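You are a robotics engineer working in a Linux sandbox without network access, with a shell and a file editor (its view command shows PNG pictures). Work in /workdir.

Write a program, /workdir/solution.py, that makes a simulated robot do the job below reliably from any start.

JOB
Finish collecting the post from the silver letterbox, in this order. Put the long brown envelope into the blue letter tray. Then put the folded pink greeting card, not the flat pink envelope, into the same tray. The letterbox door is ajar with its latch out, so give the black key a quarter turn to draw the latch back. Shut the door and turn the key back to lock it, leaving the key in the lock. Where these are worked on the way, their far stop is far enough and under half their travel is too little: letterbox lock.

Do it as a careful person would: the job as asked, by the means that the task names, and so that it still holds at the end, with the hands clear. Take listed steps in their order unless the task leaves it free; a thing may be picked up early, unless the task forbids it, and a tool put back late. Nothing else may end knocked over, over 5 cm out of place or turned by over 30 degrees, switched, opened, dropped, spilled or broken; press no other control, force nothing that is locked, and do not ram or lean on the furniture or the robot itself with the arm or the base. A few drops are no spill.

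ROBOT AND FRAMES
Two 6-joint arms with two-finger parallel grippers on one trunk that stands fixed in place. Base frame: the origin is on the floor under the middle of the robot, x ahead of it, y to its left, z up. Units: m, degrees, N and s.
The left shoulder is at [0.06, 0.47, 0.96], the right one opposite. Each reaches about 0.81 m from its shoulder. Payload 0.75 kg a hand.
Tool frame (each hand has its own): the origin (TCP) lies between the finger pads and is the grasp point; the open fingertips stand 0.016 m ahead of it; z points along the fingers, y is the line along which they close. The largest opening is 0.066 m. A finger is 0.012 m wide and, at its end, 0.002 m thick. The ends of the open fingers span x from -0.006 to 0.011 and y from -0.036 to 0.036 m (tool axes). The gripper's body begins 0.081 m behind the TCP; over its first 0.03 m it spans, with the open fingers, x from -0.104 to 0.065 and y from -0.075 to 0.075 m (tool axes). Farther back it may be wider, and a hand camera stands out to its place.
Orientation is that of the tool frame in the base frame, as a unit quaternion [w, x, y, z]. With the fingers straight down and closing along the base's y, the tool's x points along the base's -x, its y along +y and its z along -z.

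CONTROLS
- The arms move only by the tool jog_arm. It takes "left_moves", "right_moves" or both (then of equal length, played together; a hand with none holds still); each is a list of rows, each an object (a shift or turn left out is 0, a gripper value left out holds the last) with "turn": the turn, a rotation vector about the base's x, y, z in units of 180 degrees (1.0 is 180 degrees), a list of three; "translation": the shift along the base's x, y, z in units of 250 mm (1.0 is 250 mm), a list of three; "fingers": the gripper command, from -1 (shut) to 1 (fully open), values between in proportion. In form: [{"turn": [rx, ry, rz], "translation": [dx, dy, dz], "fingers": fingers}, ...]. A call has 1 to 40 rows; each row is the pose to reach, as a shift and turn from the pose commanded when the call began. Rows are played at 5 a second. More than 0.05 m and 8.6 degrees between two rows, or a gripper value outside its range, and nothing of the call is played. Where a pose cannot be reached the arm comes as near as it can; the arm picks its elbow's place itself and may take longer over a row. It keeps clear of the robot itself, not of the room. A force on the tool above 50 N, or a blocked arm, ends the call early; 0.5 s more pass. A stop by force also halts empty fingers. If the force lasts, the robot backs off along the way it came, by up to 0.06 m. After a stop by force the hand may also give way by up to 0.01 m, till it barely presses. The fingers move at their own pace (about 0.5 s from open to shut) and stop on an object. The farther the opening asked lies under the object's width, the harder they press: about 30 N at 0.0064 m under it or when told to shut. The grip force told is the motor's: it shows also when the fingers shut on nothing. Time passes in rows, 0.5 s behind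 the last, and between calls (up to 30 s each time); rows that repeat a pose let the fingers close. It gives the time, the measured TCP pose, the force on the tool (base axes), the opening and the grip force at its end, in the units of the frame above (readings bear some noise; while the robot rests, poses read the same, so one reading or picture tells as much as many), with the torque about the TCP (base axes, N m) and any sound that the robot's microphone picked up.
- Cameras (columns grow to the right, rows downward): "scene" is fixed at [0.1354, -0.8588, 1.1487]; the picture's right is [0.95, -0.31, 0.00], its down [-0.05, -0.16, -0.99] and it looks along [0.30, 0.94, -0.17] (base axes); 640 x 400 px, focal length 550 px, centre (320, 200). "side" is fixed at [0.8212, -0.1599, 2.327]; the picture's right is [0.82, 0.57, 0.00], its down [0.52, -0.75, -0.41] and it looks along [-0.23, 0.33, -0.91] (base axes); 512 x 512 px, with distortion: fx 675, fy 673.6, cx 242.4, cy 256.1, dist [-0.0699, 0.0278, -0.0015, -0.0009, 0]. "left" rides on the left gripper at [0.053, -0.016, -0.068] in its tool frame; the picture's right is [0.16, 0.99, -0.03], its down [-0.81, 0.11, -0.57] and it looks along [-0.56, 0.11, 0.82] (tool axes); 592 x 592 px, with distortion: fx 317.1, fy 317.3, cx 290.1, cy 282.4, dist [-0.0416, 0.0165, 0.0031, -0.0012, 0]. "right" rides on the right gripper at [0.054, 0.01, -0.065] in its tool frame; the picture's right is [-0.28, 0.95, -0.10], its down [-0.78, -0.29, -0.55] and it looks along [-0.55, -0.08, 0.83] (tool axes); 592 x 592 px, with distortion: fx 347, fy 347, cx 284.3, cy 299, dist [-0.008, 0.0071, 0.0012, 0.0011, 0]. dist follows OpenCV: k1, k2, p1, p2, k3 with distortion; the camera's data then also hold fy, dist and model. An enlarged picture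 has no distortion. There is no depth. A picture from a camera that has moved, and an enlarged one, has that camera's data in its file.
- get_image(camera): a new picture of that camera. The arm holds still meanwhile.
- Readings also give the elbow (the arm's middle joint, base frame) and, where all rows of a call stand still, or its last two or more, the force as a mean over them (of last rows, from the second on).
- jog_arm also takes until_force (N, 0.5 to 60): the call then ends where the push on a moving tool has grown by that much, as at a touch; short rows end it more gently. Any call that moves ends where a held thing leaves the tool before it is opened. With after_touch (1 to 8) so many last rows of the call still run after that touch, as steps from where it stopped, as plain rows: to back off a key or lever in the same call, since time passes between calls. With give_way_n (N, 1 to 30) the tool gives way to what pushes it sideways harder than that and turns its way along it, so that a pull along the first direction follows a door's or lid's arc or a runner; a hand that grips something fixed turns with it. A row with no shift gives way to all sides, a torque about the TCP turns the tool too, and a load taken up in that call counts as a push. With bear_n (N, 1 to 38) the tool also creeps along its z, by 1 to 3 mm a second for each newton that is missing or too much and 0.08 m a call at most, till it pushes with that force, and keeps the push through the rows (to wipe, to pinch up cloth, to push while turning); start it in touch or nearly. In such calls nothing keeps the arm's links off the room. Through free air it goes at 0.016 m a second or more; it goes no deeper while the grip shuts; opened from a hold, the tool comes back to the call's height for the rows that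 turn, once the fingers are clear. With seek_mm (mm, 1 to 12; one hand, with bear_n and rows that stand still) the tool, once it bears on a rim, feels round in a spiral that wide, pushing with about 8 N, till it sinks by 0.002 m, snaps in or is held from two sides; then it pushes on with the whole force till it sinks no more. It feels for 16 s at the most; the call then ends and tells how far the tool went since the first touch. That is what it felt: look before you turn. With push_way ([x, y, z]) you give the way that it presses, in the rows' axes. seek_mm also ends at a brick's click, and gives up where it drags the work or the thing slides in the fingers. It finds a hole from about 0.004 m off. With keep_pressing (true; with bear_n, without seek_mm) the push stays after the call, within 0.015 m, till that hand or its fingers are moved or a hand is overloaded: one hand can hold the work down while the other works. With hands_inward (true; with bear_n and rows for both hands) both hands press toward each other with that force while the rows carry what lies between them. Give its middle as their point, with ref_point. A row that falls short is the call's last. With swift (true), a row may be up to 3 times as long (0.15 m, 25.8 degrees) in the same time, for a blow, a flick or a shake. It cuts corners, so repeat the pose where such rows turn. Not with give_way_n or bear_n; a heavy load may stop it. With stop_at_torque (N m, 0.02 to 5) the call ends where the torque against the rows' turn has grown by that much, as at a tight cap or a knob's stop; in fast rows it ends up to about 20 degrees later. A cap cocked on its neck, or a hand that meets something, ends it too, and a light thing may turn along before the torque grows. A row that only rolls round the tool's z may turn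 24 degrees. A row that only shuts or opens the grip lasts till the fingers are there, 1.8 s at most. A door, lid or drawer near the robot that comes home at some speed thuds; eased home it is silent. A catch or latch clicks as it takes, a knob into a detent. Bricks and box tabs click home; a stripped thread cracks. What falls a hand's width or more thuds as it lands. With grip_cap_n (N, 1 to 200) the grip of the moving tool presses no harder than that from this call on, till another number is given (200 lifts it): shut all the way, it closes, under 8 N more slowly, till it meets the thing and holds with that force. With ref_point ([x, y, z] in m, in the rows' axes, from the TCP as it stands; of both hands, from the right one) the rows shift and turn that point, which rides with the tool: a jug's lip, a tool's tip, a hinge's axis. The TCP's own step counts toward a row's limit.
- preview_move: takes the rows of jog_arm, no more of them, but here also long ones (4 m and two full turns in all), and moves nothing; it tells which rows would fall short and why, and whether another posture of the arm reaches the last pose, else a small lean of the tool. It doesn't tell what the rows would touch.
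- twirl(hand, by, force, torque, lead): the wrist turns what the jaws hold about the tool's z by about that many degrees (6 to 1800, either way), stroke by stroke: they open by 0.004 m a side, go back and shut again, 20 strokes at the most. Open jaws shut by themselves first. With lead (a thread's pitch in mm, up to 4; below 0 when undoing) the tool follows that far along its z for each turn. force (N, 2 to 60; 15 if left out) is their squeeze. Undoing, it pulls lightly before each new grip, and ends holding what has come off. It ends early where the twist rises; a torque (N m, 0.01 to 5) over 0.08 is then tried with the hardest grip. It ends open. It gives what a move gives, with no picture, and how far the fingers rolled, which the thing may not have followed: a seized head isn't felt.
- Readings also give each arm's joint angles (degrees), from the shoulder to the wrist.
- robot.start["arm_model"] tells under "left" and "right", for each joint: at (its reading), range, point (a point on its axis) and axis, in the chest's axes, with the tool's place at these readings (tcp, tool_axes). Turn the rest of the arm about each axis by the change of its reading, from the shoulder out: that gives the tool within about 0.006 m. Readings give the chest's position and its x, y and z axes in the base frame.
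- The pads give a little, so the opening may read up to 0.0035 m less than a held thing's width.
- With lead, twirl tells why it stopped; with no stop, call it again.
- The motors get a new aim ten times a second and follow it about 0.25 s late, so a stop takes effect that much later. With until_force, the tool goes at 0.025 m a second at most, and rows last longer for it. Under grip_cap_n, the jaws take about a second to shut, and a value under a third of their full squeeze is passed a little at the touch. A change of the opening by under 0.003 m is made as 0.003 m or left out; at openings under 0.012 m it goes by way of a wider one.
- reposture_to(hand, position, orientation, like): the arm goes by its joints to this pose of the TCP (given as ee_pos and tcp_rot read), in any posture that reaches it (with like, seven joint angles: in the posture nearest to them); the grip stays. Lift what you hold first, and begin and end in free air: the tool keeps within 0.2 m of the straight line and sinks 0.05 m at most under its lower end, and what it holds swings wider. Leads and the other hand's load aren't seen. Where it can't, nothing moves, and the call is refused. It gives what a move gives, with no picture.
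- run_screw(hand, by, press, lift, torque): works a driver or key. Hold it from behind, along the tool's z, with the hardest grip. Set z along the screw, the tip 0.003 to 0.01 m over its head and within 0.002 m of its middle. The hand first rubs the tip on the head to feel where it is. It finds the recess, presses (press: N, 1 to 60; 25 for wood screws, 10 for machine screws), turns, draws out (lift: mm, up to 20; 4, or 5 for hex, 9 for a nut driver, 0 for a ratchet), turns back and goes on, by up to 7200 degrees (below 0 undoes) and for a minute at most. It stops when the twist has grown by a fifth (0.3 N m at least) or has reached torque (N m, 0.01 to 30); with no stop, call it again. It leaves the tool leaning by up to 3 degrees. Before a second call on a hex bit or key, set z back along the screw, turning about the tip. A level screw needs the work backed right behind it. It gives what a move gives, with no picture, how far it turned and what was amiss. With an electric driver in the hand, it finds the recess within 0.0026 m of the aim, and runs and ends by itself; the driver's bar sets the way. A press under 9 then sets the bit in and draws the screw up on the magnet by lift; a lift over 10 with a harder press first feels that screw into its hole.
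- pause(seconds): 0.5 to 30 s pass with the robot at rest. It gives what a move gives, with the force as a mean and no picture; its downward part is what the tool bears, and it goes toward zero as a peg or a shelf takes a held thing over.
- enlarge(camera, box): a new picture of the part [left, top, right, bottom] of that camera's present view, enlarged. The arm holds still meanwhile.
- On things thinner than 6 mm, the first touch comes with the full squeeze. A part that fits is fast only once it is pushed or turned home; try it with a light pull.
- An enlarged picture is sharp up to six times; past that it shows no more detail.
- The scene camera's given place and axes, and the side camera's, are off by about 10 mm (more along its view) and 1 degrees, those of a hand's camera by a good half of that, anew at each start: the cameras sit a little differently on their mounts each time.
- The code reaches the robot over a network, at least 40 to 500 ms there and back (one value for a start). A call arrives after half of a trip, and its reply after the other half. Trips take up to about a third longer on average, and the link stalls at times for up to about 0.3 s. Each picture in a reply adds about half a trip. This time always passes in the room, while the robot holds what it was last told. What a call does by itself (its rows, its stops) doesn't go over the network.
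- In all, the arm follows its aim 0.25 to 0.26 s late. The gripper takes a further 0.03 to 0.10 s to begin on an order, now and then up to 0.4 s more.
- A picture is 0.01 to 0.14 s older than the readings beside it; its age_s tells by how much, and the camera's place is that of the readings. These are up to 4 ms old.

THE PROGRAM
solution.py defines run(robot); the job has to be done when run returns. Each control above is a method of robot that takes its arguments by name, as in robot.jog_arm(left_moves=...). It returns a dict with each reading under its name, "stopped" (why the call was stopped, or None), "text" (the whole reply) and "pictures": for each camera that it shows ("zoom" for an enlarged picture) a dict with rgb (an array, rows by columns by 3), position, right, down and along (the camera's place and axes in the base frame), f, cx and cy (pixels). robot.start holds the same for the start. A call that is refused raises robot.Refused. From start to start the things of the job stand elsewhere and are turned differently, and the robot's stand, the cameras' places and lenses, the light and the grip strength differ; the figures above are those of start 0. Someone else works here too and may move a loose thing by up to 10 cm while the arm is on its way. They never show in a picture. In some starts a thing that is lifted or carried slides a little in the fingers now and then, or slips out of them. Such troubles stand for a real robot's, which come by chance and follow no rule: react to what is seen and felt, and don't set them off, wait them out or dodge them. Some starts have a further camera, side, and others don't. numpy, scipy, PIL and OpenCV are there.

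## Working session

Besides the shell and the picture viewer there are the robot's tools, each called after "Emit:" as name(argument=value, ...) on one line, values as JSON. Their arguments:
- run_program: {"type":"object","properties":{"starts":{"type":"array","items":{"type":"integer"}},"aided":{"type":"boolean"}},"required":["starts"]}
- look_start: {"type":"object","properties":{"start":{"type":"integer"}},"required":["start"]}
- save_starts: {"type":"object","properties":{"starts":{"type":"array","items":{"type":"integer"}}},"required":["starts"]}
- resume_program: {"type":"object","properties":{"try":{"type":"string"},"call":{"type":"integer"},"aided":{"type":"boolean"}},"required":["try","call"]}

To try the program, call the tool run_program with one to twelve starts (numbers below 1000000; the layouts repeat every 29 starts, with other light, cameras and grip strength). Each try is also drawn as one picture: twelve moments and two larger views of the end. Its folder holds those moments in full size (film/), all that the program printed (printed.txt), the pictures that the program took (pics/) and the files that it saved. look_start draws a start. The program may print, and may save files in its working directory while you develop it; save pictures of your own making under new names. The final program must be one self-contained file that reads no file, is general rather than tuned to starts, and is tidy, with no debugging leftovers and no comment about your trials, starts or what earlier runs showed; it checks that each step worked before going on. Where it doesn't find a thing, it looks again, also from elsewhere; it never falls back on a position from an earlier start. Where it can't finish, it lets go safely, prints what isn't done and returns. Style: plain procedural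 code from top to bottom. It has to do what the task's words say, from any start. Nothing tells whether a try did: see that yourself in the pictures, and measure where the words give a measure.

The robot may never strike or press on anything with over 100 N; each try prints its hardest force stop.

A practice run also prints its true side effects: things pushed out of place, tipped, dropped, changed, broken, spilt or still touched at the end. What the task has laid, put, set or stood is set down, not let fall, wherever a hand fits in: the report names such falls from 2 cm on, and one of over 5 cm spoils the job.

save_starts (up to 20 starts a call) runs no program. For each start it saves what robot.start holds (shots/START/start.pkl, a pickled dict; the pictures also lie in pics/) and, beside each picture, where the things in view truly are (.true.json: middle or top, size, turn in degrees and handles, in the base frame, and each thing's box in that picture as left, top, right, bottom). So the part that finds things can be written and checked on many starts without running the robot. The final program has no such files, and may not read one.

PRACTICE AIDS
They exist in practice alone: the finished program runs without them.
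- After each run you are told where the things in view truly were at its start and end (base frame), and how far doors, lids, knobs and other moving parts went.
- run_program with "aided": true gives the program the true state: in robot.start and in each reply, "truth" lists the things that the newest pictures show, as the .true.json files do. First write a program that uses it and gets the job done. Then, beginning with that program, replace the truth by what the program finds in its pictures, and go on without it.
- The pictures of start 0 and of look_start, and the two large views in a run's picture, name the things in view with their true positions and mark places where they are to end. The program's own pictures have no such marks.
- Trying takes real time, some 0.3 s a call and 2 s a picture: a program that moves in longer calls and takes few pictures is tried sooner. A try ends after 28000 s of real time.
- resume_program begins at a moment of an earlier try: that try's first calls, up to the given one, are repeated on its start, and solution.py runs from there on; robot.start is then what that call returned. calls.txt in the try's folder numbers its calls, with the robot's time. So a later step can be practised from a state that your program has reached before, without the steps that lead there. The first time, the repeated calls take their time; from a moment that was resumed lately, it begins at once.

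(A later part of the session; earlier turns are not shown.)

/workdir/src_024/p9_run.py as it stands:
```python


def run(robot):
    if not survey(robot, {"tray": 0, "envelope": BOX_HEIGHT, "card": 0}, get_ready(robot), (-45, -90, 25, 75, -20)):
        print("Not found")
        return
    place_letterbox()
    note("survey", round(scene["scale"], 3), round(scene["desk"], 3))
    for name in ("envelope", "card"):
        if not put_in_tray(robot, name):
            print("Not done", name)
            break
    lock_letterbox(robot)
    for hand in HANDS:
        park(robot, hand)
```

```bash
cd /workdir && cat src/p7_lock.py src/p9_run.py
```

```text
# ---------------------------------------------------------------- the lock

LATCH_OUT, LATCH_IN = 0, 90  # the lock's two stops
KEY_PLAY, MOST_PRY = 17, 38
key = {"twist": LATCH_OUT}
P = {"dz": 0.0005}


def ajar():
    return wrap(heading(scene["box"][:, 0]) - heading(scene["door"][:, 0]))


def box_behind(door, angle):
    """The box's pose if its door stands ajar by that angle."""
    return door @ shift(*scene["scale"] * DOOR_HINGE) @ turn(Z, angle) @ shift(*-scene["scale"] * BOX_HINGE)


def expect_door(door, angle):
    suppose("door", door)
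    scene["box"] = box_behind(scene["door"], angle)


def observe_door(view):
    """Learn the door's place from a view. Returns its pose as that view shows it, or None."""
    angle = ajar()
    for swing in (0, 12, -12, -24):
        door, match, quality = find_door(view, swung(scene["door"], swing))
        note("door", round(quality, 2), six(scene["door"], door))
        if quality > 0.7:
            expect_door(door, angle)
            learn({"view": view, "name": "door", "match": match, "pose": door})
            place_view(view)
            return find_door(view, scene["door"])[0]
    return None


def observe_box(view, door):
    """Learn the box's heading: that along which the lines on its top run."""
    light = np.log(view["smooth"].mean(axis=2) + 15)
    hidden = np.float32(view["blind"] | grow(silhouette(view, door, [scene["scale"] * box_corners(*DOOR_EXTENT)]), 3))
    x, y = np.meshgrid(np.arange(-0.1, 0.07, 0.001), np.linspace(-0.08, 0.08, 50))
    top = scene["scale"] * np.stack([x, y, 0 * x + BOX_HALF[2]], axis=-1)
    angles, scores = np.arange(-6, 60, 0.5), []
    for angle in angles:
        pixels = project(view, apply(box_behind(door, angle), top))
        slopes = np.clip(np.gradient(sample(light, pixels), axis=1), -0.08, 0.08) * (sample(hidden, pixels, 1.0) == 0)
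        scores.append(np.sum(slopes.mean(axis=0) ** 2))
    note("BOX", angles[np.argmax(scores)], "%.1f" % (max(scores) / np.median(scores)), state())
    scene["box"] = box_behind(scene["door"], angles[np.argmax(scores)])


def observe_key(view, door):
    """Learn the key's twist from its dark bow. Returns whether the bow shows in front of the lock."""
    rim = BOW_RADIUS * turn(Z, range(0, 360, 20))[:, :3, 0]
    bow = scene["scale"] * (KEY_BOW + np.vstack([rim + [0, 0, side * BOW_THICKNESS / 2] for side in (-1, 1)]))
    middle = apply(door, bow.mean(axis=0))
    zoom = 3000 * np.linalg.norm(middle - view["pose"][:3, 3]) / view["lens"][0, 0]
    warp = np.diag([zoom, zoom, 1])
    warp[:2, 2] = 80 - zoom * project(view, middle)
    dark = cv2.warpAffine(-np.log(view["smooth"].max(axis=2) + 15), warp[:2], (160, 160), borderMode=cv2.BORDER_REPLICATE)
    crop = dict(view, lens=warp @ view["lens"], rgb=dark)
    scores = {}
    for twist in range(-30, 121, 3):
        shape = np.float32(silhouette(crop, door @ turn(X, twist), [bow]))[3:-3, 3:-3]
        shape -= cv2.GaussianBlur(shape, (0, 0), 6)
        scores[twist] = cv2.matchTemplate(dark, shape, cv2.TM_CCORR).max() / (np.linalg.norm(shape) + 1e-6)
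    key["twist"] = max(scores, key=scores.get)
    note("KEY", key["twist"], round(max(scores.values())), state())
    return scores[key["twist"]] > 8


def look_at_letterbox(robot, plan):
    """Look down on the letterbox with the hand of a plan. Returns whether it was found."""
    hand = plan["hand"]
    park(robot, OTHER[hand])
    corners = apply(scene["box"], scene["scale"] * box_corners((-0.09, -0.09, -0.07), (0.03, 0.09, 0.14)))
    for eye in ((-0.27, 0, 0.27), (-0.35, -0.08, 0.33)):
        posture = viewpoint(open_views[hand], corners, plan["joints"][0], eye=apply(scene["box"], eye))
        travel(robot, hand, posture, opening=FULL_OPENING)
        view = take_view(robot, hand)
        door = observe_door(view)
        if door is not None:
            observe_box(view, door)
            return True
    return False


def look_at_key(robot, hand):
    """Look at door and key from close by. Returns the door's pose as seen, or None."""
    view = take_view(robot, hand)
    door = observe_door(view)
    return door if door is not None and observe_key(view, door) else None


def push_door(robot, plan, angle):
    """Push the door with the fingertips until it stands ajar by that angle."""
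    hand, pushed = plan["hand"], swung(scene["door"], ajar() - angle)
    before = scene["door"] @ shift(-0.03) @ plan["grip"]
    note("push", hand, round(plan["cost"], 1), plan["index"])
    if travel(robot, hand, plan["joints"][0], opening=0.0) and settle(robot, hand, before, 0.004):
        glide(robot, hand, pushed @ plan["grip"], 0.004)
        expect_door(pushed, angle)
        glide(robot, hand, before, 0.006)


def pry_angle(hand, thickness):
    """How far the hand is twisted against the bow, by how far the bow has pried the fingers open."""
    angles = np.radians(np.arange(50))
    widths = 0.0093 * np.tan(angles) + thickness / np.cos(angles)
    return np.interp(arms[hand]["opening"], widths, np.degrees(angles))


def let_go(robot, plan, door, lock):
    """Untwist to the lock's angle and open the fingers.

    Near the locked position the key is free to rattle out, so the upper finger beds it in its slot.
    """
    hand = plan["hand"]
    key["twist"] = lock
    glide(robot, hand, key_pose(door, lock, plan["lean"]), 0.004)
    if lock < 20:
        held = arms[hand]["pose"]
        for opening, lower in ((0.0, 0.005), (0.005, 0.0055), (0.0085, 0.0065)):
            glide(robot, hand, shift(z=-lower) @ held, 0.004, opening)
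        glide(robot, hand, held, 0.0007)


def twist_key(robot, plan, door, stop):
    """Turn the pinched key until the lock is felt at a stop, then let go. Returns whether it got there."""
    hand, twist, way = plan["hand"], key["twist"], np.sign(plan["reach"] - key["twist"])
    thickness, pry = arms[hand]["opening"], 0
    lack = way * (stop - twist) + KEY_PLAY  # what the lock still has to turn
    while lack > -5 and pry < MOST_PRY and way * (plan["reach"] - twist) > 1:
        step = min(np.clip(min(lack - 4, MOST_PRY - pry), 5, 24), way * (plan["reach"] - twist))
        key["twist"] = twist = twist + way * step
        if not glide(robot, hand, key_pose(door, twist, plan["lean"]), 0.004):
            return False
        pry = pry_angle(hand, thickness)
        before, lack = lack, way * (stop - twist) + KEY_PLAY + pry
        note("t%.0f w%.1f" % (twist, arms[hand]["opening"] * 1000), state())
        if lack < 4 and before - lack < step / 3:
            break
    let_go(robot, plan, door, stop - way * (lack if lack > 4 else 0))
    return lack < 4


def stroke(robot, plan, door, angle, stop):
    """Pinch the key, swing the door by it to an angle, turn it and let go. Returns if it met the stop."""
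    hand, lean, turned = plan["hand"], plan["lean"], False
    set_opening(robot, hand, 0.035)
    if settle(robot, hand, key_pose(door, key["twist"], lean), 0.001):
        set_opening(robot, hand, 0.0)
        note("held", arms[hand]["opening"])
        if 0.002 < arms[hand]["opening"] < 0.008:
            door = shift(z=P["dz"]) @ swung(door, max(0, ajar() - angle))
            expect_door(door, np.clip(angle, 0, ajar()))
            if glide(robot, hand, key_pose(door, key["twist"], lean), 0.004):
                turned = twist_key(robot, plan, door, stop)
        if arms[hand]["opening"] > 0.002:
            set_opening(robot, hand, 0.025)
    glide(robot, hand, arms[hand]["pose"] @ shift(z=-KEY_READY), 0.006)
    set_opening(robot, hand, FULL_OPENING)
    return turned


def plan_turning(angle, stop):
    """The next move towards having the door at an angle and the lock at a stop: a stroke or a push."""
    door, swing = scene["door"], max(0, ajar() - angle)
    goal = stop + np.sign(stop - 45) * (KEY_PLAY + MOST_PRY)
    plan = plan_stroke(door, swing, key["twist"], goal)
    note("stroke", plan["hand"], plan["lean"], plan["reach"], round(plan["cost"], 1), "ajar", round(ajar(), 1))
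    if swing > 5 and plan["cost"] > PUSH_COST + plan_stroke(swung(door, swing), 0, key["twist"], goal)["cost"]:
        return plan_push(door, swing)
    return plan


def turn_key(robot, angle, stop, tries=8):
    """Bring the door to an angle and turn the key to a stop. Returns whether it is seen to stand there."""
    for _ in range(tries):
        if not look_at_letterbox(robot, plan_turning(angle, stop)):
            return False
        plan = plan_turning(angle, stop)
        hand, planned = plan["hand"], key["twist"]
        if plan["cost"] >= IMPOSSIBLE:
            return False
        park(robot, OTHER[hand])
        if "grip" in plan:
            push_door(robot, plan, max(angle - 2, 0))
        elif travel(robot, hand, plan["joints"][0], opening=FULL_OPENING):
            settle(robot, hand, key_pose(scene["door"], planned, plan["lean"], KEY_READY), 0.003)
            door = look_at_key(robot, hand)
            if door is not None and abs(key["twist"] - planned) < 20:
                turned = stroke(robot, plan, door, angle, stop)
                if look_at_key(robot, hand) is not None and turned and abs(key["twist"] - stop) < 13:
                    return True
    return False


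def lock_letterbox(robot):
    """Draw the latch back, shut the door and lock it. Returns whether it is seen shut with the key in."""
    for _ in range(2):
        if not (turn_key(robot, 12, LATCH_IN) and turn_key(robot, -1.5, LATCH_OUT)
                and look_at_letterbox(robot, plan_turning(0, LATCH_OUT))):
            return False
        if ajar() < 4:
            return True
    return False


# ---------------------------------------------------------------- the job

def do_job(robot):
    """Work through the steps in their order. Returns what isn't done, or None."""
    views = get_ready(robot)
    if not find(robot, ["envelope"], views):
        return "the brown envelope wasn't found, so nothing was begun"
    place_letterbox()
    if not (find(robot, ["card"], views) and find(robot, ["tray"], views)):
        return "the card or the tray wasn't found, so nothing was begun"
    place_letterbox()
    note("survey", round(scene["scale"], 3), round(scene["desk"], 3))
    if not put_in_tray(robot, ["envelope"]):
        return "the envelope and the card aren't in the tray, and the letterbox isn't locked"
    if not put_in_tray(robot, ["card", "fallen card"]):
        return "the card isn't in the tray, and the letterbox isn't locked"
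    if not lock_letterbox(robot):
        return "the letterbox isn't seen to be shut and locked with its key in"
    return None


def run(robot):
    undone = do_job(robot)
    for hand in HANDS:
        park(robot, hand)
    note("END", undone, state(), ks())
    if undone:
        print("Not done:", undone)
```

```bash
cd /workdir && cat src/p3_see.py src/p4_things.py
```

```text
# ---------------------------------------------------------------- what is believed
# One vector holds all unknowns, with a covariance; every good sighting improves it.

JOINT_DOUBT = (0.7, 0.7, 0.7, 2.2, 1.8, 2.4)  # offsets of an arm's joints
CAMERA_DOUBT = (0.01, 0.01, 0.015, 0.014, 0.014, 0.014)  # error of a fixed camera's pose
PLACE_DOUBT = (0.1, 0.1, 0.002, 30)  # a thing's x, y, nominal height over the desk, and heading
DOUBTS = {"room": (0.06, 0.06), "left": JOINT_DOUBT, "right": JOINT_DOUBT,
          "scene": CAMERA_DOUBT, "side": CAMERA_DOUBT, **dict.fromkeys([*SHAPES, "door"], PLACE_DOUBT)}
SLOT = {name: slice(end - len(DOUBTS[name]), end)
        for name, end in zip(DOUBTS, itertools.accumulate(map(len, DOUBTS.values())))}

belief = {"covariance": np.diag(np.concatenate(list(DOUBTS.values())) ** 2)}
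belief["mean"] = np.pad([1.03, 0.71], (0, len(belief["covariance"]) - 2))  # scale and desk height first
scene = {}  # the scale, the desk's height and the poses of the things, as they are believed to be
mounts = {}  # each hand camera's pose in its tool frame
casts = {}  # the colour in which each camera shows white


def place_of(name, values):
    scale, desk = values[SLOT["room"]]
    x, y, level, yaw = values[SLOT[name]]
    return shift(x, y, desk + scale * level) @ turn(Z, yaw)


def believe(values):
    belief["mean"] = values
    scene["scale"], scene["desk"] = values[SLOT["room"]]
    scene.update({name: place_of(name, values) for name in scene if name in SLOT})
    for hand in HANDS:
        set_offset(hand, values[SLOT[hand]])


def suppose(name, pose):
    """Forget where a thing was: it is now somewhere near pose."""
    slot, values, covariance = SLOT[name], belief["mean"].copy(), belief["covariance"]
    values[slot] = *pose[:2, 3], LEVELS.get(name, 0), heading(pose[:, 0])
    covariance[slot, :] = covariance[:, slot] = 0
    covariance[slot, slot] = np.diag(PLACE_DOUBT) ** 2
    scene[name] = pose
    believe(values)


def learn(sighting):
    """Improve the belief by a sighting. Returns False, and keeps it, if the two disagree."""
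    view, name, match = sighting["view"], sighting["name"], sighting["match"]
    distance = np.linalg.norm(sighting["pose"][:3, 3] - view["pose"][:3, 3])
    blur = np.hypot(0.3, 0.001 * view["lens"][0, 0] / distance)
    weights = 1 / np.hypot(5.5 * blur, 3 * edge_misses(view, sighting["pose"], match) ** 2)
    root = np.linalg.cholesky(belief["covariance"])
    wobble = np.repeat([0.002, 0.006], 3) * (1 if view["camera"] in HANDS else 0.2)

    def misses(steps):
        values = belief["mean"] + root @ steps[6:]
        moved = dict(view, pose=camera_pose(view, values) @ nudge(steps[:6] * wobble))
        resize = np.diag([values[0] / scene["scale"]] * 3 + [1])
        return np.r_[steps, weights * edge_misses(moved, place_of(name, values) @ resize, match)]

    fit = least_squares(misses, np.zeros(len(root) + 6), method="lm", max_nfev=600)
    note("chi%.0f" % (2 * fit.cost))
    if 2 * fit.cost > 35:
        return False
    belief["covariance"] = root @ inverse(fit.jac.T @ fit.jac)[6:, 6:] @ root.T
    believe(belief["mean"] + root @ fit.x[6:])
    return True


# ---------------------------------------------------------------- pictures

def make_view(picture, camera):
    """An undistorted picture with its camera's data."""
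    rgb = np.ascontiguousarray(picture["rgb"], np.uint8)
    lens = np.array([[picture["f"], 0, picture["cx"]],
                     [0, picture.get("fy", picture["f"]), picture["cy"]], [0, 0, 1]])
    bend = np.array(picture.get("dist", np.zeros(5)), float)
    maps = cv2.initUndistortRectifyMap(lens, bend, None, lens, rgb.shape[1::-1], cv2.CV_32FC1)
    given = shift(*picture["position"])
    axes = np.transpose([picture["right"], picture["down"], picture["along"]])
    given[:3, :3] = Rotation.from_matrix(axes).as_matrix()
    view = {"camera": camera, "lens": lens, "given": given,
            "rgb": cv2.remap(rgb, *maps, cv2.INTER_LINEAR, borderMode=cv2.BORDER_REPLICATE),
            "border": cv2.remap(np.ones(rgb.shape[:2], np.uint8), *maps, cv2.INTER_NEAREST) == 0}
    view["smooth"] = cv2.GaussianBlur(view["rgb"].astype(np.float32), (0, 0), 0.9)
    if camera in HANDS:
        view.update(read=arms[camera]["read"], opening=arms[camera]["opening"])
        mounts.setdefault(camera, inverse(tool_pose(camera, view["read"])) @ given)
    place_view(view)
    return view


def camera_pose(view, values):
    camera = view["camera"]
    if camera in HANDS:
        return tool_pose(camera, view["read"] + values[SLOT[camera]]) @ mounts[camera]
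    return view["given"] @ nudge(values[SLOT[camera]])


def place_view(view):
    """Put a view where its camera is believed to have been; blank out the robot's fingers and stand."""
    view["pose"] = camera_pose(view, belief["mean"])
    view["screened"] = view["border"].copy()
    if view["camera"] in HANDS:
        view["tool"] = view["pose"] @ inverse(mounts[view["camera"]])
        view["screened"] |= grow(silhouette(view, view["tool"], finger_parts(view["opening"], whole=True)), 4)
    view["blind"] = view["screened"] | silhouette(view, np.eye(4), [STAND_TOP, *ARM_FEET])


def take_view(robot, camera):
    return make_view(robot.get_image(camera=camera)["pictures"][camera], camera)


def project(view, points):
    seen = (points - view["pose"][:3, 3]) @ view["pose"][:3, :3]
    lens = view["lens"]
    return seen[..., :2] / np.maximum(seen[..., 2:], 0.004) * lens[[0, 1], [0, 1]] + lens[:2, 2]


def rays(view, pixels):
    pixels = np.atleast_2d(pixels)
    return np.c_[pixels, np.ones(len(pixels))] @ inverse(view["lens"]).T @ view["pose"][:3, :3].T


def sample(image, pixels, outside=0.0):
    """Image values at a two-dimensional array of pixel positions."""
    return cv2.remap(image.astype(np.float32, copy=False), np.clip(pixels, -9, 9999).astype(np.float32),
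                     None, cv2.INTER_LINEAR, borderValue=outside)


def grow(mask, pixels):
    disc = cv2.getStructuringElement(cv2.MORPH_ELLIPSE, (2 * pixels + 1,) * 2)
    return cv2.dilate(mask.astype(np.uint8), disc) > 0


def silhouette(view, pose, parts):
    mask = np.zeros(view["rgb"].shape[:2], np.uint8)
    for part in parts:
        ahead = apply(inverse(view["pose"]) @ pose, part)[:, 2] > -0.02
        if ahead.any():
            pixels = np.clip(project(view, apply(pose, part[ahead])), -20000, 20000)
            cv2.fillPoly(mask, [cv2.convexHull(np.round(pixels).astype(np.int32))], 1)
    return mask > 0


def outline(view, pose, parts, spacing):
    """Points of a shape that lie on its outline in the view, with the outward normals there."""
    points, normals, hulls = [], [], []
    for part in parts:
        pixels = project(view, apply(pose, part))
        hull = cv2.convexHull(pixels.astype(np.float32), returnPoints=False).ravel()
        after = np.roll(hull, -1)
        edges = pixels[after] - pixels[hull]
        lengths = np.hypot(*edges.T) + 1e-9
        outward = edges[:, ::-1] * [1, -1] / lengths[:, None]
        hulls.append((outward, (outward * pixels[hull]).sum(axis=1)))
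        counts = np.clip(lengths / spacing, 1, 150).astype(int)
        edge = np.repeat(range(len(hull)), counts)
        along = np.concatenate([(np.arange(count) + 0.5) / count for count in counts])[:, None]
        points.append(part[hull[edge]] * (1 - along) + part[after[edge]] * along)
        normals.append(outward[edge])
    points, normals = np.vstack(points), np.vstack(normals)
    beside = project(view, apply(pose, points)) + normals
    free = np.all([(beside @ outward.T > limits).any(axis=1) for outward, limits in hulls], axis=0)
    return points[free], normals[free]


def edge_misses(view, pose, match):
    """Pixels by which matched points miss their edges."""
    points, pixels, normals = match
    return ((project(view, apply(pose, points)) - pixels) * normals).sum(axis=1)


def soften(misses, knee=1.0):
    """Residuals whose squares grow only slowly for outliers."""
    return np.sign(misses) * knee * np.sqrt(np.log1p((misses / knee) ** 2))


def fit_pose(view, match, pose, knee, noise, prior=None, steps=5):
    """Pose that best explains a match, for a thing that stands about upright.

    prior, if given, is the expected place and how far off its coordinates may be.
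    """
    points, pixels, normals = match
    for _ in range(steps):
        placed = apply(pose, points)
        misses = edge_misses(view, pose, match)
        moved = project(view, placed + 1e-5 * np.eye(3)[:, None])
        slopes = (((moved - pixels) * normals).sum(axis=2) - misses).T / 1e-5
        weights = 1 / np.sqrt(1 + (misses / knee) ** 2) / noise
        rows = [np.c_[slopes, np.cross(placed - pose[:3, 3], slopes), misses] * weights[:, None],
                np.eye(6, 7) / np.array([[0.1], [0.1], [0.1], [0.5], [0.5], [0.5]]),
                np.array([[0, 0, 0, 0, 1, 0, pose[0, 2]], [0, 0, 0, -1, 0, 0, pose[1, 2]]]) / 0.04]
        if prior:
            rows.append(np.c_[np.eye(3, 6), pose[:3, 3] - prior[0]] / np.reshape(prior[1], (-1, 1)))
        rows = np.vstack(rows)
        change = -np.linalg.lstsq(rows[:, :6], rows[:, 6], rcond=None)[0]
        pose = shift(*pose[:3, 3]) @ nudge(change) @ shift(*-pose[:3, 3]) @ pose
    return pose


def calibrate_mount(views):
    """Find a hand camera's true place from the outline of its open fingers."""
    view = dict(views[0], pose=np.eye(4))
    given = inverse(tool_pose(view["camera"], view["read"])) @ view["given"]
    light = np.mean([np.log(v["smooth"].max(axis=2) + 15) for v in views], axis=0)
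    tips = finger_parts(view["opening"])
    spread = np.array([0.005] * 3 + [0.008] * 3)

    def fingers_at(error):
        return inverse(given @ nudge(error * spread))

    def refine(error):
        for reach in (24, 12, 6, 3, 1.5):
            points, normals = outline(view, fingers_at(error), tips, spacing=5)
            points, normals = points[points[:, 2] > -0.015], normals[points[:, 2] > -0.015]
            across = normals[:, None]
            line = project(view, apply(fingers_at(error), points))[:, None]
            line = line + np.arange(-reach, reach + 0.1, 0.25)[:, None] * across
            rise = sample(light, line + across) - sample(light, line - across)
            match = points, line[range(len(line)), rise.argmax(axis=1)], normals
            weight = np.clip(rise.max(axis=1) / 0.15, 0, 1)
            error = least_squares(lambda e: np.r_[
                weight * soften(edge_misses(view, fingers_at(e), match), reach / 3), 0.7 * e], error).x
        return weight.mean(), error

    seeds = [(0, 0, 0)] + list(itertools.product((-1.5, 1.5), repeat=3))
    quality, error = max((refine(np.r_[seed, 0, 0, 0.0]) for seed in seeds), key=lambda fit: fit[0])
    mounts[view["camera"]] = given @ nudge(error * spread)
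    note("mount", round(quality, 2))


# ---------------------------------------------------------------- the door

def print_template():
    rows = [[PRINT_SHADES.index(cell) for cell in row[1:-1]] for row in DOOR_PRINT.strip().split("\n")]
    return cv2.resize(np.float32(rows) / 12.5, None, fx=2, fy=2, interpolation=cv2.INTER_CUBIC)


def print_points(cells):
    """Door-frame points of template pixels (column, row)."""
    across, down = np.moveaxis((cells + 0.5) * PRINT_CELL / 2, -1, 0)
    return scene["scale"] * np.stack([0 * across, PRINT_LEFT - across, PRINT_TOP - down], axis=-1)


def flatten_door(view, door, size, margin):
    """The door's ink as seen from straight ahead, and where it can be seen."""
    width, height = size[1] + 2 * margin, size[0] + 2 * margin
    cells = np.stack(np.meshgrid(np.arange(3 * width), np.arange(3 * height)), axis=-1)
    pixels = project(view, apply(door, print_points((cells - 1) / 3 - margin)))
    key = scene["scale"] * box_corners((-0.027, -0.013, -0.012), (0, 0.013, 0.012))
    hidden = view["blind"] | silhouette(view, door, [key])
    blue = cv2.resize(sample(view["rgb"][..., 2], pixels), (width, height), interpolation=cv2.INTER_AREA)
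    seen = cv2.resize(sample(hidden, pixels, 1.0), (width, height), interpolation=cv2.INTER_AREA) == 0
    white = cv2.morphologyEx(cv2.blur(blue, (3, 3)) * seen, cv2.MORPH_DILATE, np.ones((37, 37)))
    white = cv2.GaussianBlur(white * seen, (0, 0), 8) / (cv2.GaussianBlur(np.float32(seen), (0, 0), 8) + 1e-6)
    return np.float32(np.clip(1 - blue / (white + 1), 0, 1) * seen), seen


def match_door(view, door, margin):
    """Match the door's print near a guessed pose. Returns the match and its correlation."""
    template = print_template()
    ink, seen = flatten_door(view, door, template.shape, margin)
    weight = np.float32(seen)

    def detail(image, weight, fine):
        near, wide = (cv2.GaussianBlur(image * weight, (0, 0), size)
                      / (cv2.GaussianBlur(weight, (0, 0), size) + 1e-3) for size in (fine, 9))
        return (near - wide) * weight

    blur = 2.0 if margin > 20 else 1.0
    wanted, found = detail(template, np.ones_like(template), 0.8 * blur), detail(ink, weight, blur)
    corner = cv2.minMaxLoc(cv2.matchTemplate(found, wanted, cv2.TM_CCORR))[3]
    warp = np.float32([[1, 0, corner[0]], [0, 1, corner[1]], [0, 0, 1]])
    try:
        if margin > 20:
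            quality, warp[:2] = cv2.findTransformECC(wanted, found, warp[:2].copy(), cv2.MOTION_AFFINE,
                                                     (3, 40, 1e-4), np.uint8(seen), 1)
        else:
            quality, warp = cv2.findTransformECC(wanted, found, warp, cv2.MOTION_HOMOGRAPHY,
                                                 (3, 60, 1e-5), np.uint8(seen), 1)
    except cv2.error:
        return None, 0.0
    cells = 6.0 * np.argwhere(cv2.blur(template, (5, 5))[::6, ::6] > 0.12)[:, ::-1]
    moved = cv2.perspectiveTransform(cells[None], warp)
    visible = sample(seen, moved)[0] > 0.9
    if visible.sum() < 25:
        return None, 0.0
    pixels = project(view, apply(door, print_points(moved[0, visible] - margin)))
    points = print_points(cells[visible])
    return (points.repeat(2, axis=0), pixels.repeat(2, axis=0), np.tile(np.eye(2), (len(points), 1))), quality


def find_door(view, door):
    """The door's pose, its match and the quality of that match, starting from a guess."""
    for margin in (40, 22, 4, 4):
        match, quality = match_door(view, door, margin)
        if match is None:
            break
        door = fit_pose(view, match, door, knee=50.0, noise=6.0 if margin > 20 else 1.5)
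    return door, match, quality



# ---------------------------------------------------------------- envelope, tray and card

# Middle of the hue, its range to either side, and the least saturation.
COLOURS = {"envelope": (36, 9, 0.33), "tray": (223, 16, 0.27),
           "card": (342, 17, 0.24), "fallen card": (342, 17, 0.24)}


def parts_of(name):
    return [scene["scale"] * part for part in SHAPES[name]]


def calibrate_colours(views):
    """Find a camera's colour cast from what is bright and nearly grey, leaving out the beige floor."""
    greys = np.vstack([view["smooth"][::4, ::4].reshape(-1, 3) + 1 for view in views])
    greys = greys[greys.sum(axis=1) >= np.median(greys.sum(axis=1))]
    greys /= greys.mean(axis=1, keepdims=True)
    tint = np.ptp(greys, axis=1)
    greys = greys[tint <= max(0.35, np.percentile(tint, 20))]
    warmth = greys[:, 0] - greys[:, 2]
    casts[views[0]["camera"]] = np.median(greys[warmth < np.percentile(warmth, 15) + 0.14], axis=0)


def true_colours(view):
    """Hue, saturation and value, with the cast of light and camera taken out."""
    return np.moveaxis(cv2.cvtColor(np.float32(view["smooth"] / casts[view["camera"]]), cv2.COLOR_RGB2HSV), 2, 0)


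def colour_mask(view, name, shaded=False):
    hue, saturation, value = true_colours(view)
    middle, spread, least = COLOURS[name]
    mask = (np.abs(wrap(hue - middle)) < spread) & (saturation > least) & (saturation * value > 5)
    if name == "envelope" and not shaded:
        mask &= value > 0.8 * np.percentile(value, 75)
    mask = cv2.morphologyEx(np.uint8(mask & ~view["blind"]), cv2.MORPH_OPEN, np.ones((3, 3)))
    return cv2.morphologyEx(mask, cv2.MORPH_CLOSE, np.ones((5, 5)))


def patches(view, mask):
    """The largest patches of a mask, each as its middle and its free edge pixels."""
    contours = cv2.findContours(mask, cv2.RETR_EXTERNAL, cv2.CHAIN_APPROX_NONE)[0]
    found = []
    for contour in sorted(contours, key=cv2.contourArea, reverse=True)[:3]:
        moments = cv2.moments(contour)
        if moments["m00"] < 80:
            break
        rim = contour[:, 0].astype(float)
        along = np.roll(rim, -3, axis=0) - np.roll(rim, 3, axis=0)
        across = (along[:, ::-1] * [-1, 1] / (np.hypot(*along.T)[:, None] + 1e-9))[:, None]
        lines = rim[:, None] + np.arange(-1.5, 2.6, 0.25)[:, None] * across
        contrast = sample(view["smooth"], lines + across) - sample(view["smooth"], lines - across)
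        edge = lines[range(len(rim)), np.linalg.norm(contrast, axis=2).argmax(axis=1)]
        edge = edge[sample(view["blind"], lines + across, 1.0).max(axis=1) == 0]
        if len(edge) > 30:
            found.append((np.array([moments["m10"], moments["m01"]]) / moments["m00"], edge))
    return found


def match_outline(view, name, pose, edge):
    """Pair a hundred or so edge pixels with the nearest points on a thing's outline."""
    points, normals = outline(view, pose, parts_of(name), 2 + len(edge) / 150)
    pixels = edge[::len(edge) // 120 + 1]
    nearest = cdist(pixels, project(view, apply(pose, points))).argmin(axis=1)
    return points[nearest], pixels, normals[nearest]


def outline_support(view, name, pose, edge, tolerance):
    """The share of a thing's outline that is in view, and how well it agrees with the edge there."""
    points, _ = outline(view, pose, parts_of(name), tolerance)
    pixels = project(view, apply(pose, points))
    visible = sample(view["blind"], pixels[None], 1.0)[0] == 0
    near = cdist(pixels[visible], edge[::2]) < tolerance
    return visible.mean(), near.any(axis=1).sum() / (visible.sum() + 1) * np.sqrt(near.any(axis=0).mean())


def fit_shape(view, name, edge, poses, prior, coarse):
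    """Fit a thing's shape to edge pixels from several poses and return the best as a sighting."""
    size = np.ptp(edge, axis=0).max()
    fine = 1 + size / 300
    for knees, keep in ((coarse, 4), ((0.04, 0.03, 0.02, 0.01, 0, 0), 1)):
        for knee in np.maximum(np.array(knees) * size, 0.7 * fine):
            poses = [fit_pose(view, match_outline(view, name, pose, edge), pose, knee, 3 * knee, prior, 2)
                     for pose in poses]
        found = []
        for pose in poses:
            seen, agreement = outline_support(view, name, pose, edge, max(knee / 2, 2 * fine))
            agreement -= 0.01 * np.sum(((pose[:3, 3] - prior[0]) / prior[1]) ** 2)
            found.append({"pose": pose, "agreement": agreement, "score": agreement * seen**0.3})
        found.sort(key=lambda each: -each["score"])
        poses = [each["pose"] for each in found[:keep]]
    return dict(found[0], view=view, name=name, match=match_outline(view, name, poses[0], edge))


def sightings(view, name, height, doubt, shaded=False):
    """Fit a thing's shape to each patch of its colour; it stands at height, give or take doubt."""
    middle_height = np.vstack(parts_of(name))[:, 2].mean()
    yaws = range(0, 180, 45) if name == "envelope" else range(0, 360, 45 if name == "tray" else 30)
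    found = []
    for middle, edge in patches(view, colour_mask(view, name, shaded)):
        eye, ray = view["pose"][:3, 3], rays(view, middle)[0]
        depth = (height + middle_height - eye[2]) / min(ray[2], -1e-3)
        place = eye + ray * np.clip(depth, 0.08, 1.7) - [0, 0, middle_height]
        found.append(fit_shape(view, name, edge, [shift(*place) @ turn(Z, yaw) for yaw in yaws],
                               ([*place[:2], height], [1, 1, doubt]), (0.2, 0.1, 0.06)))
    return found


def track(view, name, pose):
    """The sighting of a thing close to where it is expected, or None."""
    mask = colour_mask(view, name, shaded=True)
    labels = cv2.connectedComponents(mask)[1]
    mask = mask * np.isin(labels, labels[grow(silhouette(view, pose, parts_of(name)), 10)])
    edges = [edge for _, edge in patches(view, mask)]
    if not edges:
        return None
    seeds = [shift(*offset) @ pose for offset in 0.02 * np.vstack([np.zeros(3), np.eye(3), -np.eye(3)])]
    return fit_shape(view, name, np.vstack(edges), seeds, (pose[:3, 3], 0.025), (0.08, 0.06))


def consensus(found):
    """The sightings, best first, that agree on the place which has the most support."""
    def agree(a, b):
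        reach = sum(np.linalg.norm(each["pose"][:3, 3] - each["view"]["pose"][:3, 3]) for each in (a, b))
        return a["name"] == b["name"] and np.linalg.norm(a["pose"][:3, 3] - b["pose"][:3, 3]) < 0.04 + 0.08 * reach

    found = [a for a in found if a["score"] > 0.55
             and min(np.linalg.norm(a["pose"][:3, 3] - SHOULDER[hand]) for hand in HANDS) < 1.0]
    groups = [[b for b in found if agree(a, b)] for a in found]
    group = max(groups, key=lambda group: sum(b["score"] ** 2 for b in group), default=[])
    return sorted(group, key=lambda a: -a["score"] - 0.1 * sum(
        b["score"] * (a["pose"][:3, 0] @ b["pose"][:3, 0] > 0.95) for b in group))
```

```bash
cd /workdir && cat src/p5_plan.py
```

```text
# ---------------------------------------------------------------- planning

# Balls (x, y, z, radius) that cover the wrist and the gripper's body, in the tool frame.
GRIPPER_BALLS = np.array(
    [(0, 0, -0.2, 0.036), (0, 0, -0.16, 0.034), (0, 0, -0.118, 0.038), (-0.083, 0, -0.103, 0.032),
     (0.05, 0, -0.074, 0.022), (-0.004, 0.036, -0.06, 0.024), (-0.004, -0.036, -0.06, 0.024)]
    + [(x, y, -0.09, 0.016) for x in (-0.021, 0.021) for y in (-0.063, 0.063)])
FOREARM_BALLS = np.array([(0, 0, z, 0.032) for z in np.linspace(0, 0.25, 6)])
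FINGER_BALLS = np.array([(0.002, y, z, radius) for y in (-0.024, 0.024) for z, radius in ((0.011, 0.006), (-0.02, 0.014))])
TIP_BALL = (0, 0, 0, 0.035)
JOINT_COMFORT = np.array([15, 12, 28, 25, 18, 20])
RELAY_COST, PUSH_COST, IMPOSSIBLE = 3.0, 1.5, 100.0
KEY_DEPTH = 0.01  # the middle of the pinched bow lies this far ahead of the TCP
KEY_READY = 0.04  # from this far back the hand has its last look at the key


def block(pose, low, high):
    return pose @ shift(*np.add(low, high) / 2), np.subtract(high, low) / 2


def obstacles(hand, door=None, without=()):
    """Blocks that the arm has to keep clear of, but for the things named."""
    size = scene["scale"]
    blocks = {"robot": [block(np.eye(4), (-0.24, -0.6, 0.775), (0.18, 0.6, 0.833)),
                        block(np.eye(4), (-0.26, -0.07, 0.8), (-0.12, 0.07, 1.6)),
                        block(shift(*SHOULDER[hand]), (-0.075, -0.075, -0.13), (0.075, 0.075, 0.03)),
                        block(shift(*SHOULDER[OTHER[hand]]), (-0.15, -0.1, -0.13), (0.3, 0.1, 0.55))],
              "desk": [block(shift(z=scene["desk"]), (-2, -2, -1), (2, 2, 0))]}
    if "box" in scene:
        blocks["box"] = [block(scene["box"], -size * BOX_HALF, size * BOX_HALF),
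                         block(scene["door"] if door is None else door, *size * DOOR_EXTENT)]
        blocks["wall"] = [block(scene["box"], (0.25, -2, -1), (1, 2, 2))]
    for name in SHAPES.keys() & scene.keys():
        parts = parts_of(name) if name == "tray" else [np.vstack(parts_of(name))]
        blocks[name] = [block(scene[name], part.min(axis=0), part.max(axis=0)) for part in parts]
    return [each for name, group in blocks.items() if name not in without for each in group]


def gaps(poses, balls, blocks):
    """For each pose, the least distance between the balls that it carries and the blocks."""
    points = balls[:, :3] @ np.swapaxes(poses[..., :3, :3], -1, -2) + poses[..., None, :3, 3]
    least = np.full(poses.shape[:-2], 1.0)
    for pose, half in blocks:
        beyond = np.abs(apply(inverse(pose), points)) - half
        distance = np.linalg.norm(np.maximum(beyond, 0), axis=-1) + np.minimum(beyond.max(axis=-1), 0)
        least = np.minimum(least, (distance - balls[:, 3]).min(axis=-1))
    return least


def arm_gaps(hand, joints, blocks):
    _, forearm, tool = link_poses(hand, joints)
    return np.minimum(gaps(forearm, FOREARM_BALLS, blocks), gaps(tool, GRIPPER_BALLS, blocks))


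def strain(margin, comfortable):
    """A cost that is nil for a comfortable margin and rises steeply once none is left."""
    lack = np.maximum(0, 1 - margin / comfortable)
    return lack**2 + IMPOSSIBLE * lack * (lack > 1)


def rate(hand, poses, blocks, extra=0.0):
    """Costs and joint angles for sequences of tool poses; lack of room in or around the arm costs."""
    joints = np.array([joints_for(hand, poses, bend) for bend in (1, -1)])
    margins = np.minimum(joints - JOINT_LOW, JOINT_HIGH - joints).min(axis=2)
    jumps = np.abs(np.diff(joints, axis=2)).max(axis=(2, 3), initial=0)
    costs = extra + strain(margins, JOINT_COMFORT).sum(axis=2) + strain(110 - jumps, 60)
    costs += strain(np.abs(joints[..., 4]).min(axis=2) - 8, 22)
    able = joints[costs < IMPOSSIBLE]
    back_of_desk = [block(scene["box"], (0.03, -1, -1), (1, 1, 0.07))]
    room = arm_gaps(hand, able, blocks).min(axis=1)
    costs[costs < IMPOSSIBLE] += (3 * strain(room, 0.05) + 6 * strain(room, 0.018)
                                  + np.clip(0.5 - arm_gaps(hand, able, back_of_desk).min(axis=1) / 0.12, 0, 1))
    return costs.min(axis=0), joints[costs.argmin(axis=0), range(len(poses))]


def route(hand, goal, load, without):
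    """The shortest way to a posture that stays high and clear; load is balls in the hand."""
    start, routes, detours = arms[hand]["joints"], [], []
    for part, shoulder, elbow in itertools.product((0, 0.3), (0, -12, -25, -40, -60), (0, -20, -45, 20)):
        vias = np.array([[1 - part, part], [part, 1 - part]]) @ [start, goal] + [0, shoulder, elbow, 0, 0, 0]
        routes.append([start, *np.clip(vias, JOINT_LOW, JOINT_HIGH), goal])
        detours.append(np.hypot(shoulder, elbow) * (1 - part) / 150)
    routes = np.array(routes)
    joints = np.concatenate([np.linspace(routes[:, i], routes[:, i + 1], 15, axis=1) for i in range(3)], axis=1)
    tools, costs = tool_pose(hand, joints), np.array(detours)
    balls = np.array([TIP_BALL, *load])
    low_air = [block(shift(z=scene["desk"]), (-2, -2, -1), (2, 2, 0.2))]
    for blocks, weight in ((obstacles(hand, without=without), 10), (low_air, 0.3)):
        gap = np.minimum(arm_gaps(hand, joints, blocks), gaps(tools, balls, blocks))
        lack = np.maximum(0, 1 - gap / 0.08) ** 2
        costs += weight * (lack.max(axis=1) + lack.mean(axis=1))
    return routes[costs.argmin(), 1:]


def travel(robot, hand, goal, load=(), without=(), opening=None):
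    """Go to a posture, planning anew if the arm halts on the way. Returns whether it arrived."""
    for _ in range(3):
        if follow(robot, hand, route(hand, goal, load, without), 0.02 if len(load) else 0.035, opening):
            return True
        if arms[hand]["slipped"]:
            break
    return False


def viewpoint(view, points, posture, load=(), without=(), eye=None):
    """A posture near the given one from which a hand, screened as in its view, sees the points."""
    hand = view["camera"]
    blocks = obstacles(hand, without=without)
    free = cv2.distanceTransform(np.pad(np.uint8(~view["screened"]), 1), cv2.DIST_L2, 3)
    best, chance = posture, np.random.default_rng(0)
    for spread in (30, 30, 20, 10, 5):
        joints = np.clip([best, *chance.normal(best, spread, (800, 6))], JOINT_LOW + 5, JOINT_HIGH - 5)
        tools = tool_pose(hand, joints)
        back = view["tool"] @ inverse(tools)
        pixels = project(view, points @ np.swapaxes(back[:, :3, :3], 1, 2) + back[:, None, :3, 3])
        room = np.minimum(arm_gaps(hand, joints, blocks), gaps(tools, np.array([TIP_BALL, *load]), blocks))
        costs = np.linalg.norm(joints - posture, axis=1) / 200 - 3 * np.minimum(sample(free, pixels) / 35, 1).mean(axis=1)
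        costs += strain(room - 0.02, 0.04) + strain(np.sign(posture[4]) * joints[:, 4] - 12, 15)
        if eye is not None:
            costs += np.linalg.norm((tools @ mounts[hand])[:, :3, 3] - eye, axis=1) ** 2 / 0.02
        best = joints[costs.argmin()]
    return best


def pinch(yaw, pitch, roll):
    """Tool pose that has the pads at the origin."""
    return pointing(yaw, pitch, roll) @ shift(*-PADS)


def sheet_size(name):
    sizes = {"envelope": (ENVELOPE_LENGTH, ENVELOPE_WIDTH), "card": (CARD_HEIGHT, CARD_WIDTH),
             "fallen card": (CARD_WIDTH, CARD_HEIGHT)}
    return scene["scale"] * np.array(sizes[name])


# A grip consists of the tool poses, in the thing's frame, for looking, getting ready, pinching and
# lifting; the held edge in the tool frame (x runs along the sheet, z is up once it lies); and a cost.

def edge_grips(name):
    """Ways to take the envelope by an end that juts out, or the fallen card by its raised edge."""
    length, width = sheet_size(name)
    if name == "envelope":
        edges, tilts = turn(Z, [-90, 90]) @ shift(-length / 2), [4]
    else:
        edges, tilts = [shift(-length / 2) @ turn(Y, -2 * CARD_SPREAD) @ shift(length) @ turn(Z, 180)], [4, 20, 35]
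    for edge, tilt, yaw, roll in itertools.product(edges, tilts, range(-120, 121, 15), (-90, 90)):
        hold = edge @ shift(0.014, (0.016 - width / 2) * np.clip(yaw / 75, -1, 1)) @ turn(Z, yaw)
        grasp = hold @ pinch(0, tilt, roll)
        poses = [hold @ pinch(0, 32, roll) @ shift(z=-0.1), grasp @ shift(z=-0.045), grasp,
                 shift(z=0.07) @ grasp @ shift(z=-0.02)]
        yield poses, inverse(hold @ pinch(0, 0, roll)) @ edge, (yaw / 90) ** 2 + (tilt / 25) ** 2


def card_grips():
    """Ways to take the card by the free upper corner of one leaf."""
    length, width = sheet_size("card")
    fold = shift(-width * np.cos(np.radians(CARD_SPREAD)) / 2, 0, length)
    for side, lean, tilt, roll in itertools.product((-1, 1), (-25, 0, 25, 50), (0, -15, 15), (-90, 90)):
        upper, lower = (fold @ turn(Z, leaf * CARD_SPREAD) @ shift(width / 2) @ turn(Z, 90 * side) @ turn(Y, 90)
                        for leaf in (side, -side))
        hold = upper @ shift(0.018, side * (0.021 - width / 2)) @ turn(Z, side * lean)
        grasp = hold @ pinch(0, tilt, roll)
        poses = [shift(z=0.03) @ grasp @ shift(z=-0.11), grasp @ shift(z=-0.055), grasp, shift(z=0.1) @ grasp]
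        yield poses, inverse(hold @ pinch(0, 0, roll)) @ lower, (lean / 90) ** 2 + 0.4 * (lean < 0) + abs(tilt) / 15


def grips_for(name):
    """The poses, held edges and costs of all grips on a thing, as three arrays."""
    grips = card_grips() if name == "card" else edge_grips(name)
    return [np.array(column) for column in zip(*grips)]


def load_balls(name, sheet):
    """Balls that cover a held thing, in the tool frame."""
    length, width = sheet_size(name)
    points = [(x * length, y * width, 0) for x in (0, 0.5, 1) for y in (-0.5, 0.5)]
    return np.c_[apply(sheet, points), np.full(len(points), 0.01)]


def rate_grips(hand, name, poses, extra):
    blocks = obstacles(hand, without=(name,))
    room = gaps(poses[:, 2], FINGER_BALLS, blocks)
    return rate(hand, poses, blocks, extra + strain(room, 0.01))


def plan_laying(hand, name, grip):
    """The best way to lay a held thing in the tray, far edge first."""
    length, width = sheet_size(name)
    sheet = grips_for(name)[1][grip]
    x, y, yaw, bend, back = np.transpose(list(itertools.product(
        np.linspace(-0.06, 0.06, 5), (-0.03, 0, 0.03), range(0, 360, 15), (0, 0.5, 1), (0, 0.1))))
    places = shift(x, y, 0.004) @ turn(Z, yaw)
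    reach = np.abs(places[:, :2, 3]) + np.abs(places[:, :2, :2]) @ [length / 2, width / 2]
    room = (scene["scale"] * np.array([TRAY_LENGTH, TRAY_WIDTH]) / 2 - reach).min(axis=1) - 0.01
    places, bend, back, room = (each[room > 0] for each in (places, bend, back, room))
    far = scene["tray"] @ places @ shift(length / 2)
    hanging = shift(-back, 0, 0.12) @ turn(Y, 40 + 200 * back) @ shift(-length)
    lying = shift((0.1 * bend - 0.94) * length, 0, 0.012 + (0.19 + 0.1 * bend) * length) @ turn(Y, 36 + 34 * bend)
    if name == "fallen card":  # it doesn't bend between its fold and its edge
        lying = turn(Y, 34 + 24 * bend) @ shift(-length)
    poses = np.stack([far @ hanging, far @ turn(Y, 40) @ shift(-length), far @ lying], axis=1) @ inverse(sheet)
    around = obstacles(hand, without=(name, "tray", "desk"))
    descent = np.linspace(poses[:, 0], poses[:, 1], 4, axis=1)
    extra = 2 * strain(room, 0.04) + (bend - 0.4) ** 2 + 3 * back
    extra += strain(gaps(descent, load_balls(name, sheet), around).min(axis=1), 0.04)
    costs, joints = rate(hand, poses, obstacles(hand, without=(name,)), extra)
    best = costs.argmin()
    rest = apply(far[best], [-length, 0, 0.025]) - (far @ lying)[best, :3, 3]
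    return {"cost": costs[best], "poses": poses[best], "joints": joints[best], "rest": rest * (name == "envelope")}


def relay_places(name):
    """Where a thing can be set down again: the envelope on the letterbox, the card on the desk."""
    if name == "envelope":
        x, y, yaw = np.transpose(list(itertools.product((-0.03, -0.015), (-0.05, 0, 0.05), range(-60, 61, 15))))
        return scene["box"] @ shift(x, y, scene["scale"] * BOX_HALF[2]) @ turn(Z, yaw)
    x, y, yaw = np.transpose(list(itertools.product(
        (-0.37, -0.31, -0.25), np.linspace(-0.25, 0.25, 9), range(0, 360, 30))))
    places = scene["box"] @ shift(*scene["scale"] * np.array([x, y, 0 * x - BOX_HALF[2]])) @ turn(Z, yaw)
    balls = np.array([(0, 0, height, 0.09) for height in (0.03, 0.1)])
    return places[gaps(places, balls, obstacles("left", without=(name, "desk"))) > 0]


def plan_relay(hand, name, grip):
    """The best way to set a held thing down where the other hand can take it on to the tray."""
    poses, _, costs = grips_for(name)
    places = relay_places(name)
    setting, joints = rate_grips(hand, name, places[:, None] @ poses[grip], 3 * costs[grip])
    near = np.argsort(setting)[:60]
    taking, _ = rate_grips(OTHER[hand], name, (places[near, None, None] @ poses).reshape(-1, 4, 4, 4),
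                           np.tile(costs, len(near)))
    totals = setting[near, None] + taking.reshape(len(near), -1)
    total, onward = cheapest(totals.min(axis=0), lambda grip: plan_laying(OTHER[hand], name, grip)["cost"])
    best = near[totals[:, onward].argmin()]
    return {"cost": RELAY_COST + total, "place": places[best], "joints": joints[best]}


def cheapest(costs, further_cost, most=20):
    """The least sum of a known cost and a further one that is slow to find, with its index."""
    best = (np.inf, 0)
    for index in np.argsort(costs)[:most]:
        if costs[index] > min(best[0] - 0.3, IMPOSSIBLE):
            break
        best = min(best, (costs[index] + further_cost(index), index))
    return best


def plan_picking(name):
    """The hand and grip that best take a thing and can then bring it to the tray."""
    poses, _, extra = grips_for(name)
    plans = []
    for plan_next, most in ((plan_laying, 12), (plan_relay, 2)):
        for hand in HANDS:
            costs, joints = rate_grips(hand, name, scene[name] @ poses, extra)
            total, grip = cheapest(costs, lambda grip: plan_next(hand, name, grip)["cost"], most)
            plans.append({"cost": total, "hand": hand, "grip": grip, "joints": joints[grip]})
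        best = min(plans, key=lambda plan: plan["cost"])
        if best["cost"] < RELAY_COST + 1:
            break
    return best


def swung(door, degrees):
    """The door's pose after it has been swung towards shut."""
    hinge = scene["scale"] * DOOR_HINGE
    return door @ shift(*hinge) @ turn(Z, degrees) @ shift(*-hinge)


def key_pose(door, twist, lean, back=0.0):
    """Tool pose on the key's bow. lean is along the bow and across it, each with the bow level and upright."""
    along, across = (np.interp(twist, (0, 90), ends) for ends in lean)
    bow = door @ shift(*scene["scale"] * KEY_BOW) @ turn(X, twist)
    return bow @ pointing(along, across, -90) @ shift(z=-KEY_DEPTH - back)


def best_of_hands(poses, blocks_for, extra):
    """The hand that best follows one of several sequences of poses, with the index of that one."""
    plans = []
    for hand in HANDS:
        costs, joints = rate(hand, np.array(poses), blocks_for(hand), np.array(extra))
        plans.append({"cost": costs.min(), "hand": hand, "index": costs.argmin(), "joints": joints[costs.argmin()]})
    return min(plans, key=lambda plan: plan["cost"])


def plan_stroke(door, swing, twist, goal):
    """The best way to take the key as it stands, swing the door by it and turn it to or towards a goal."""
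    options, poses, extra = [], [], []
    for along, pivot, across, short in itertools.product(
            (0, -6, 6, -12, 12, -20, 20), (0, -10, 10), ((0, 0), (3, 0), (3, 3), (3, -3), (6, 6)), (0, 20, 45, 60, 75)):
        lean, reach = ((along, along + pivot), across), goal - np.sign(goal - twist) * short
        if abs(goal - twist) - short >= 25:
            options.append({"lean": lean, "reach": reach})
            ready = key_pose(door, twist, lean, KEY_READY)
            poses.append([shift(z=0.05) @ ready, ready]
                         + [key_pose(swung(door, swing), each, lean) for each in np.linspace(twist, reach, 5)])
            extra.append(np.sum(np.square([along / 20, pivot / 7, across[0] / 3, across[1] / 4, short / 33])))
    plan = best_of_hands(poses, lambda hand: obstacles(hand, swung(door, swing)), extra)
    return dict(plan, **options[plan["index"]])


def plan_push(door, swing):
    """The best way to swing the door by pushing it with the fingertips."""
    angles = np.array(list(itertools.product((-30, 0, 30), (10, 25, 40, 55), (-90, 0, 90, 180))))
    grips = shift(*scene["scale"] * PUSH_SPOT) @ pinch(*angles.T)
    poses = [[door @ shift(-0.05, 0, 0.03) @ grip, door @ shift(-0.03) @ grip, swung(door, swing) @ grip] for grip in grips]
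    plan = best_of_hands(poses, lambda hand: obstacles(hand, swung(door, swing)), np.sum(angles[:, :2] ** 2, axis=1) / 2000)
    return dict(plan, grip=grips[plan["index"]])
```

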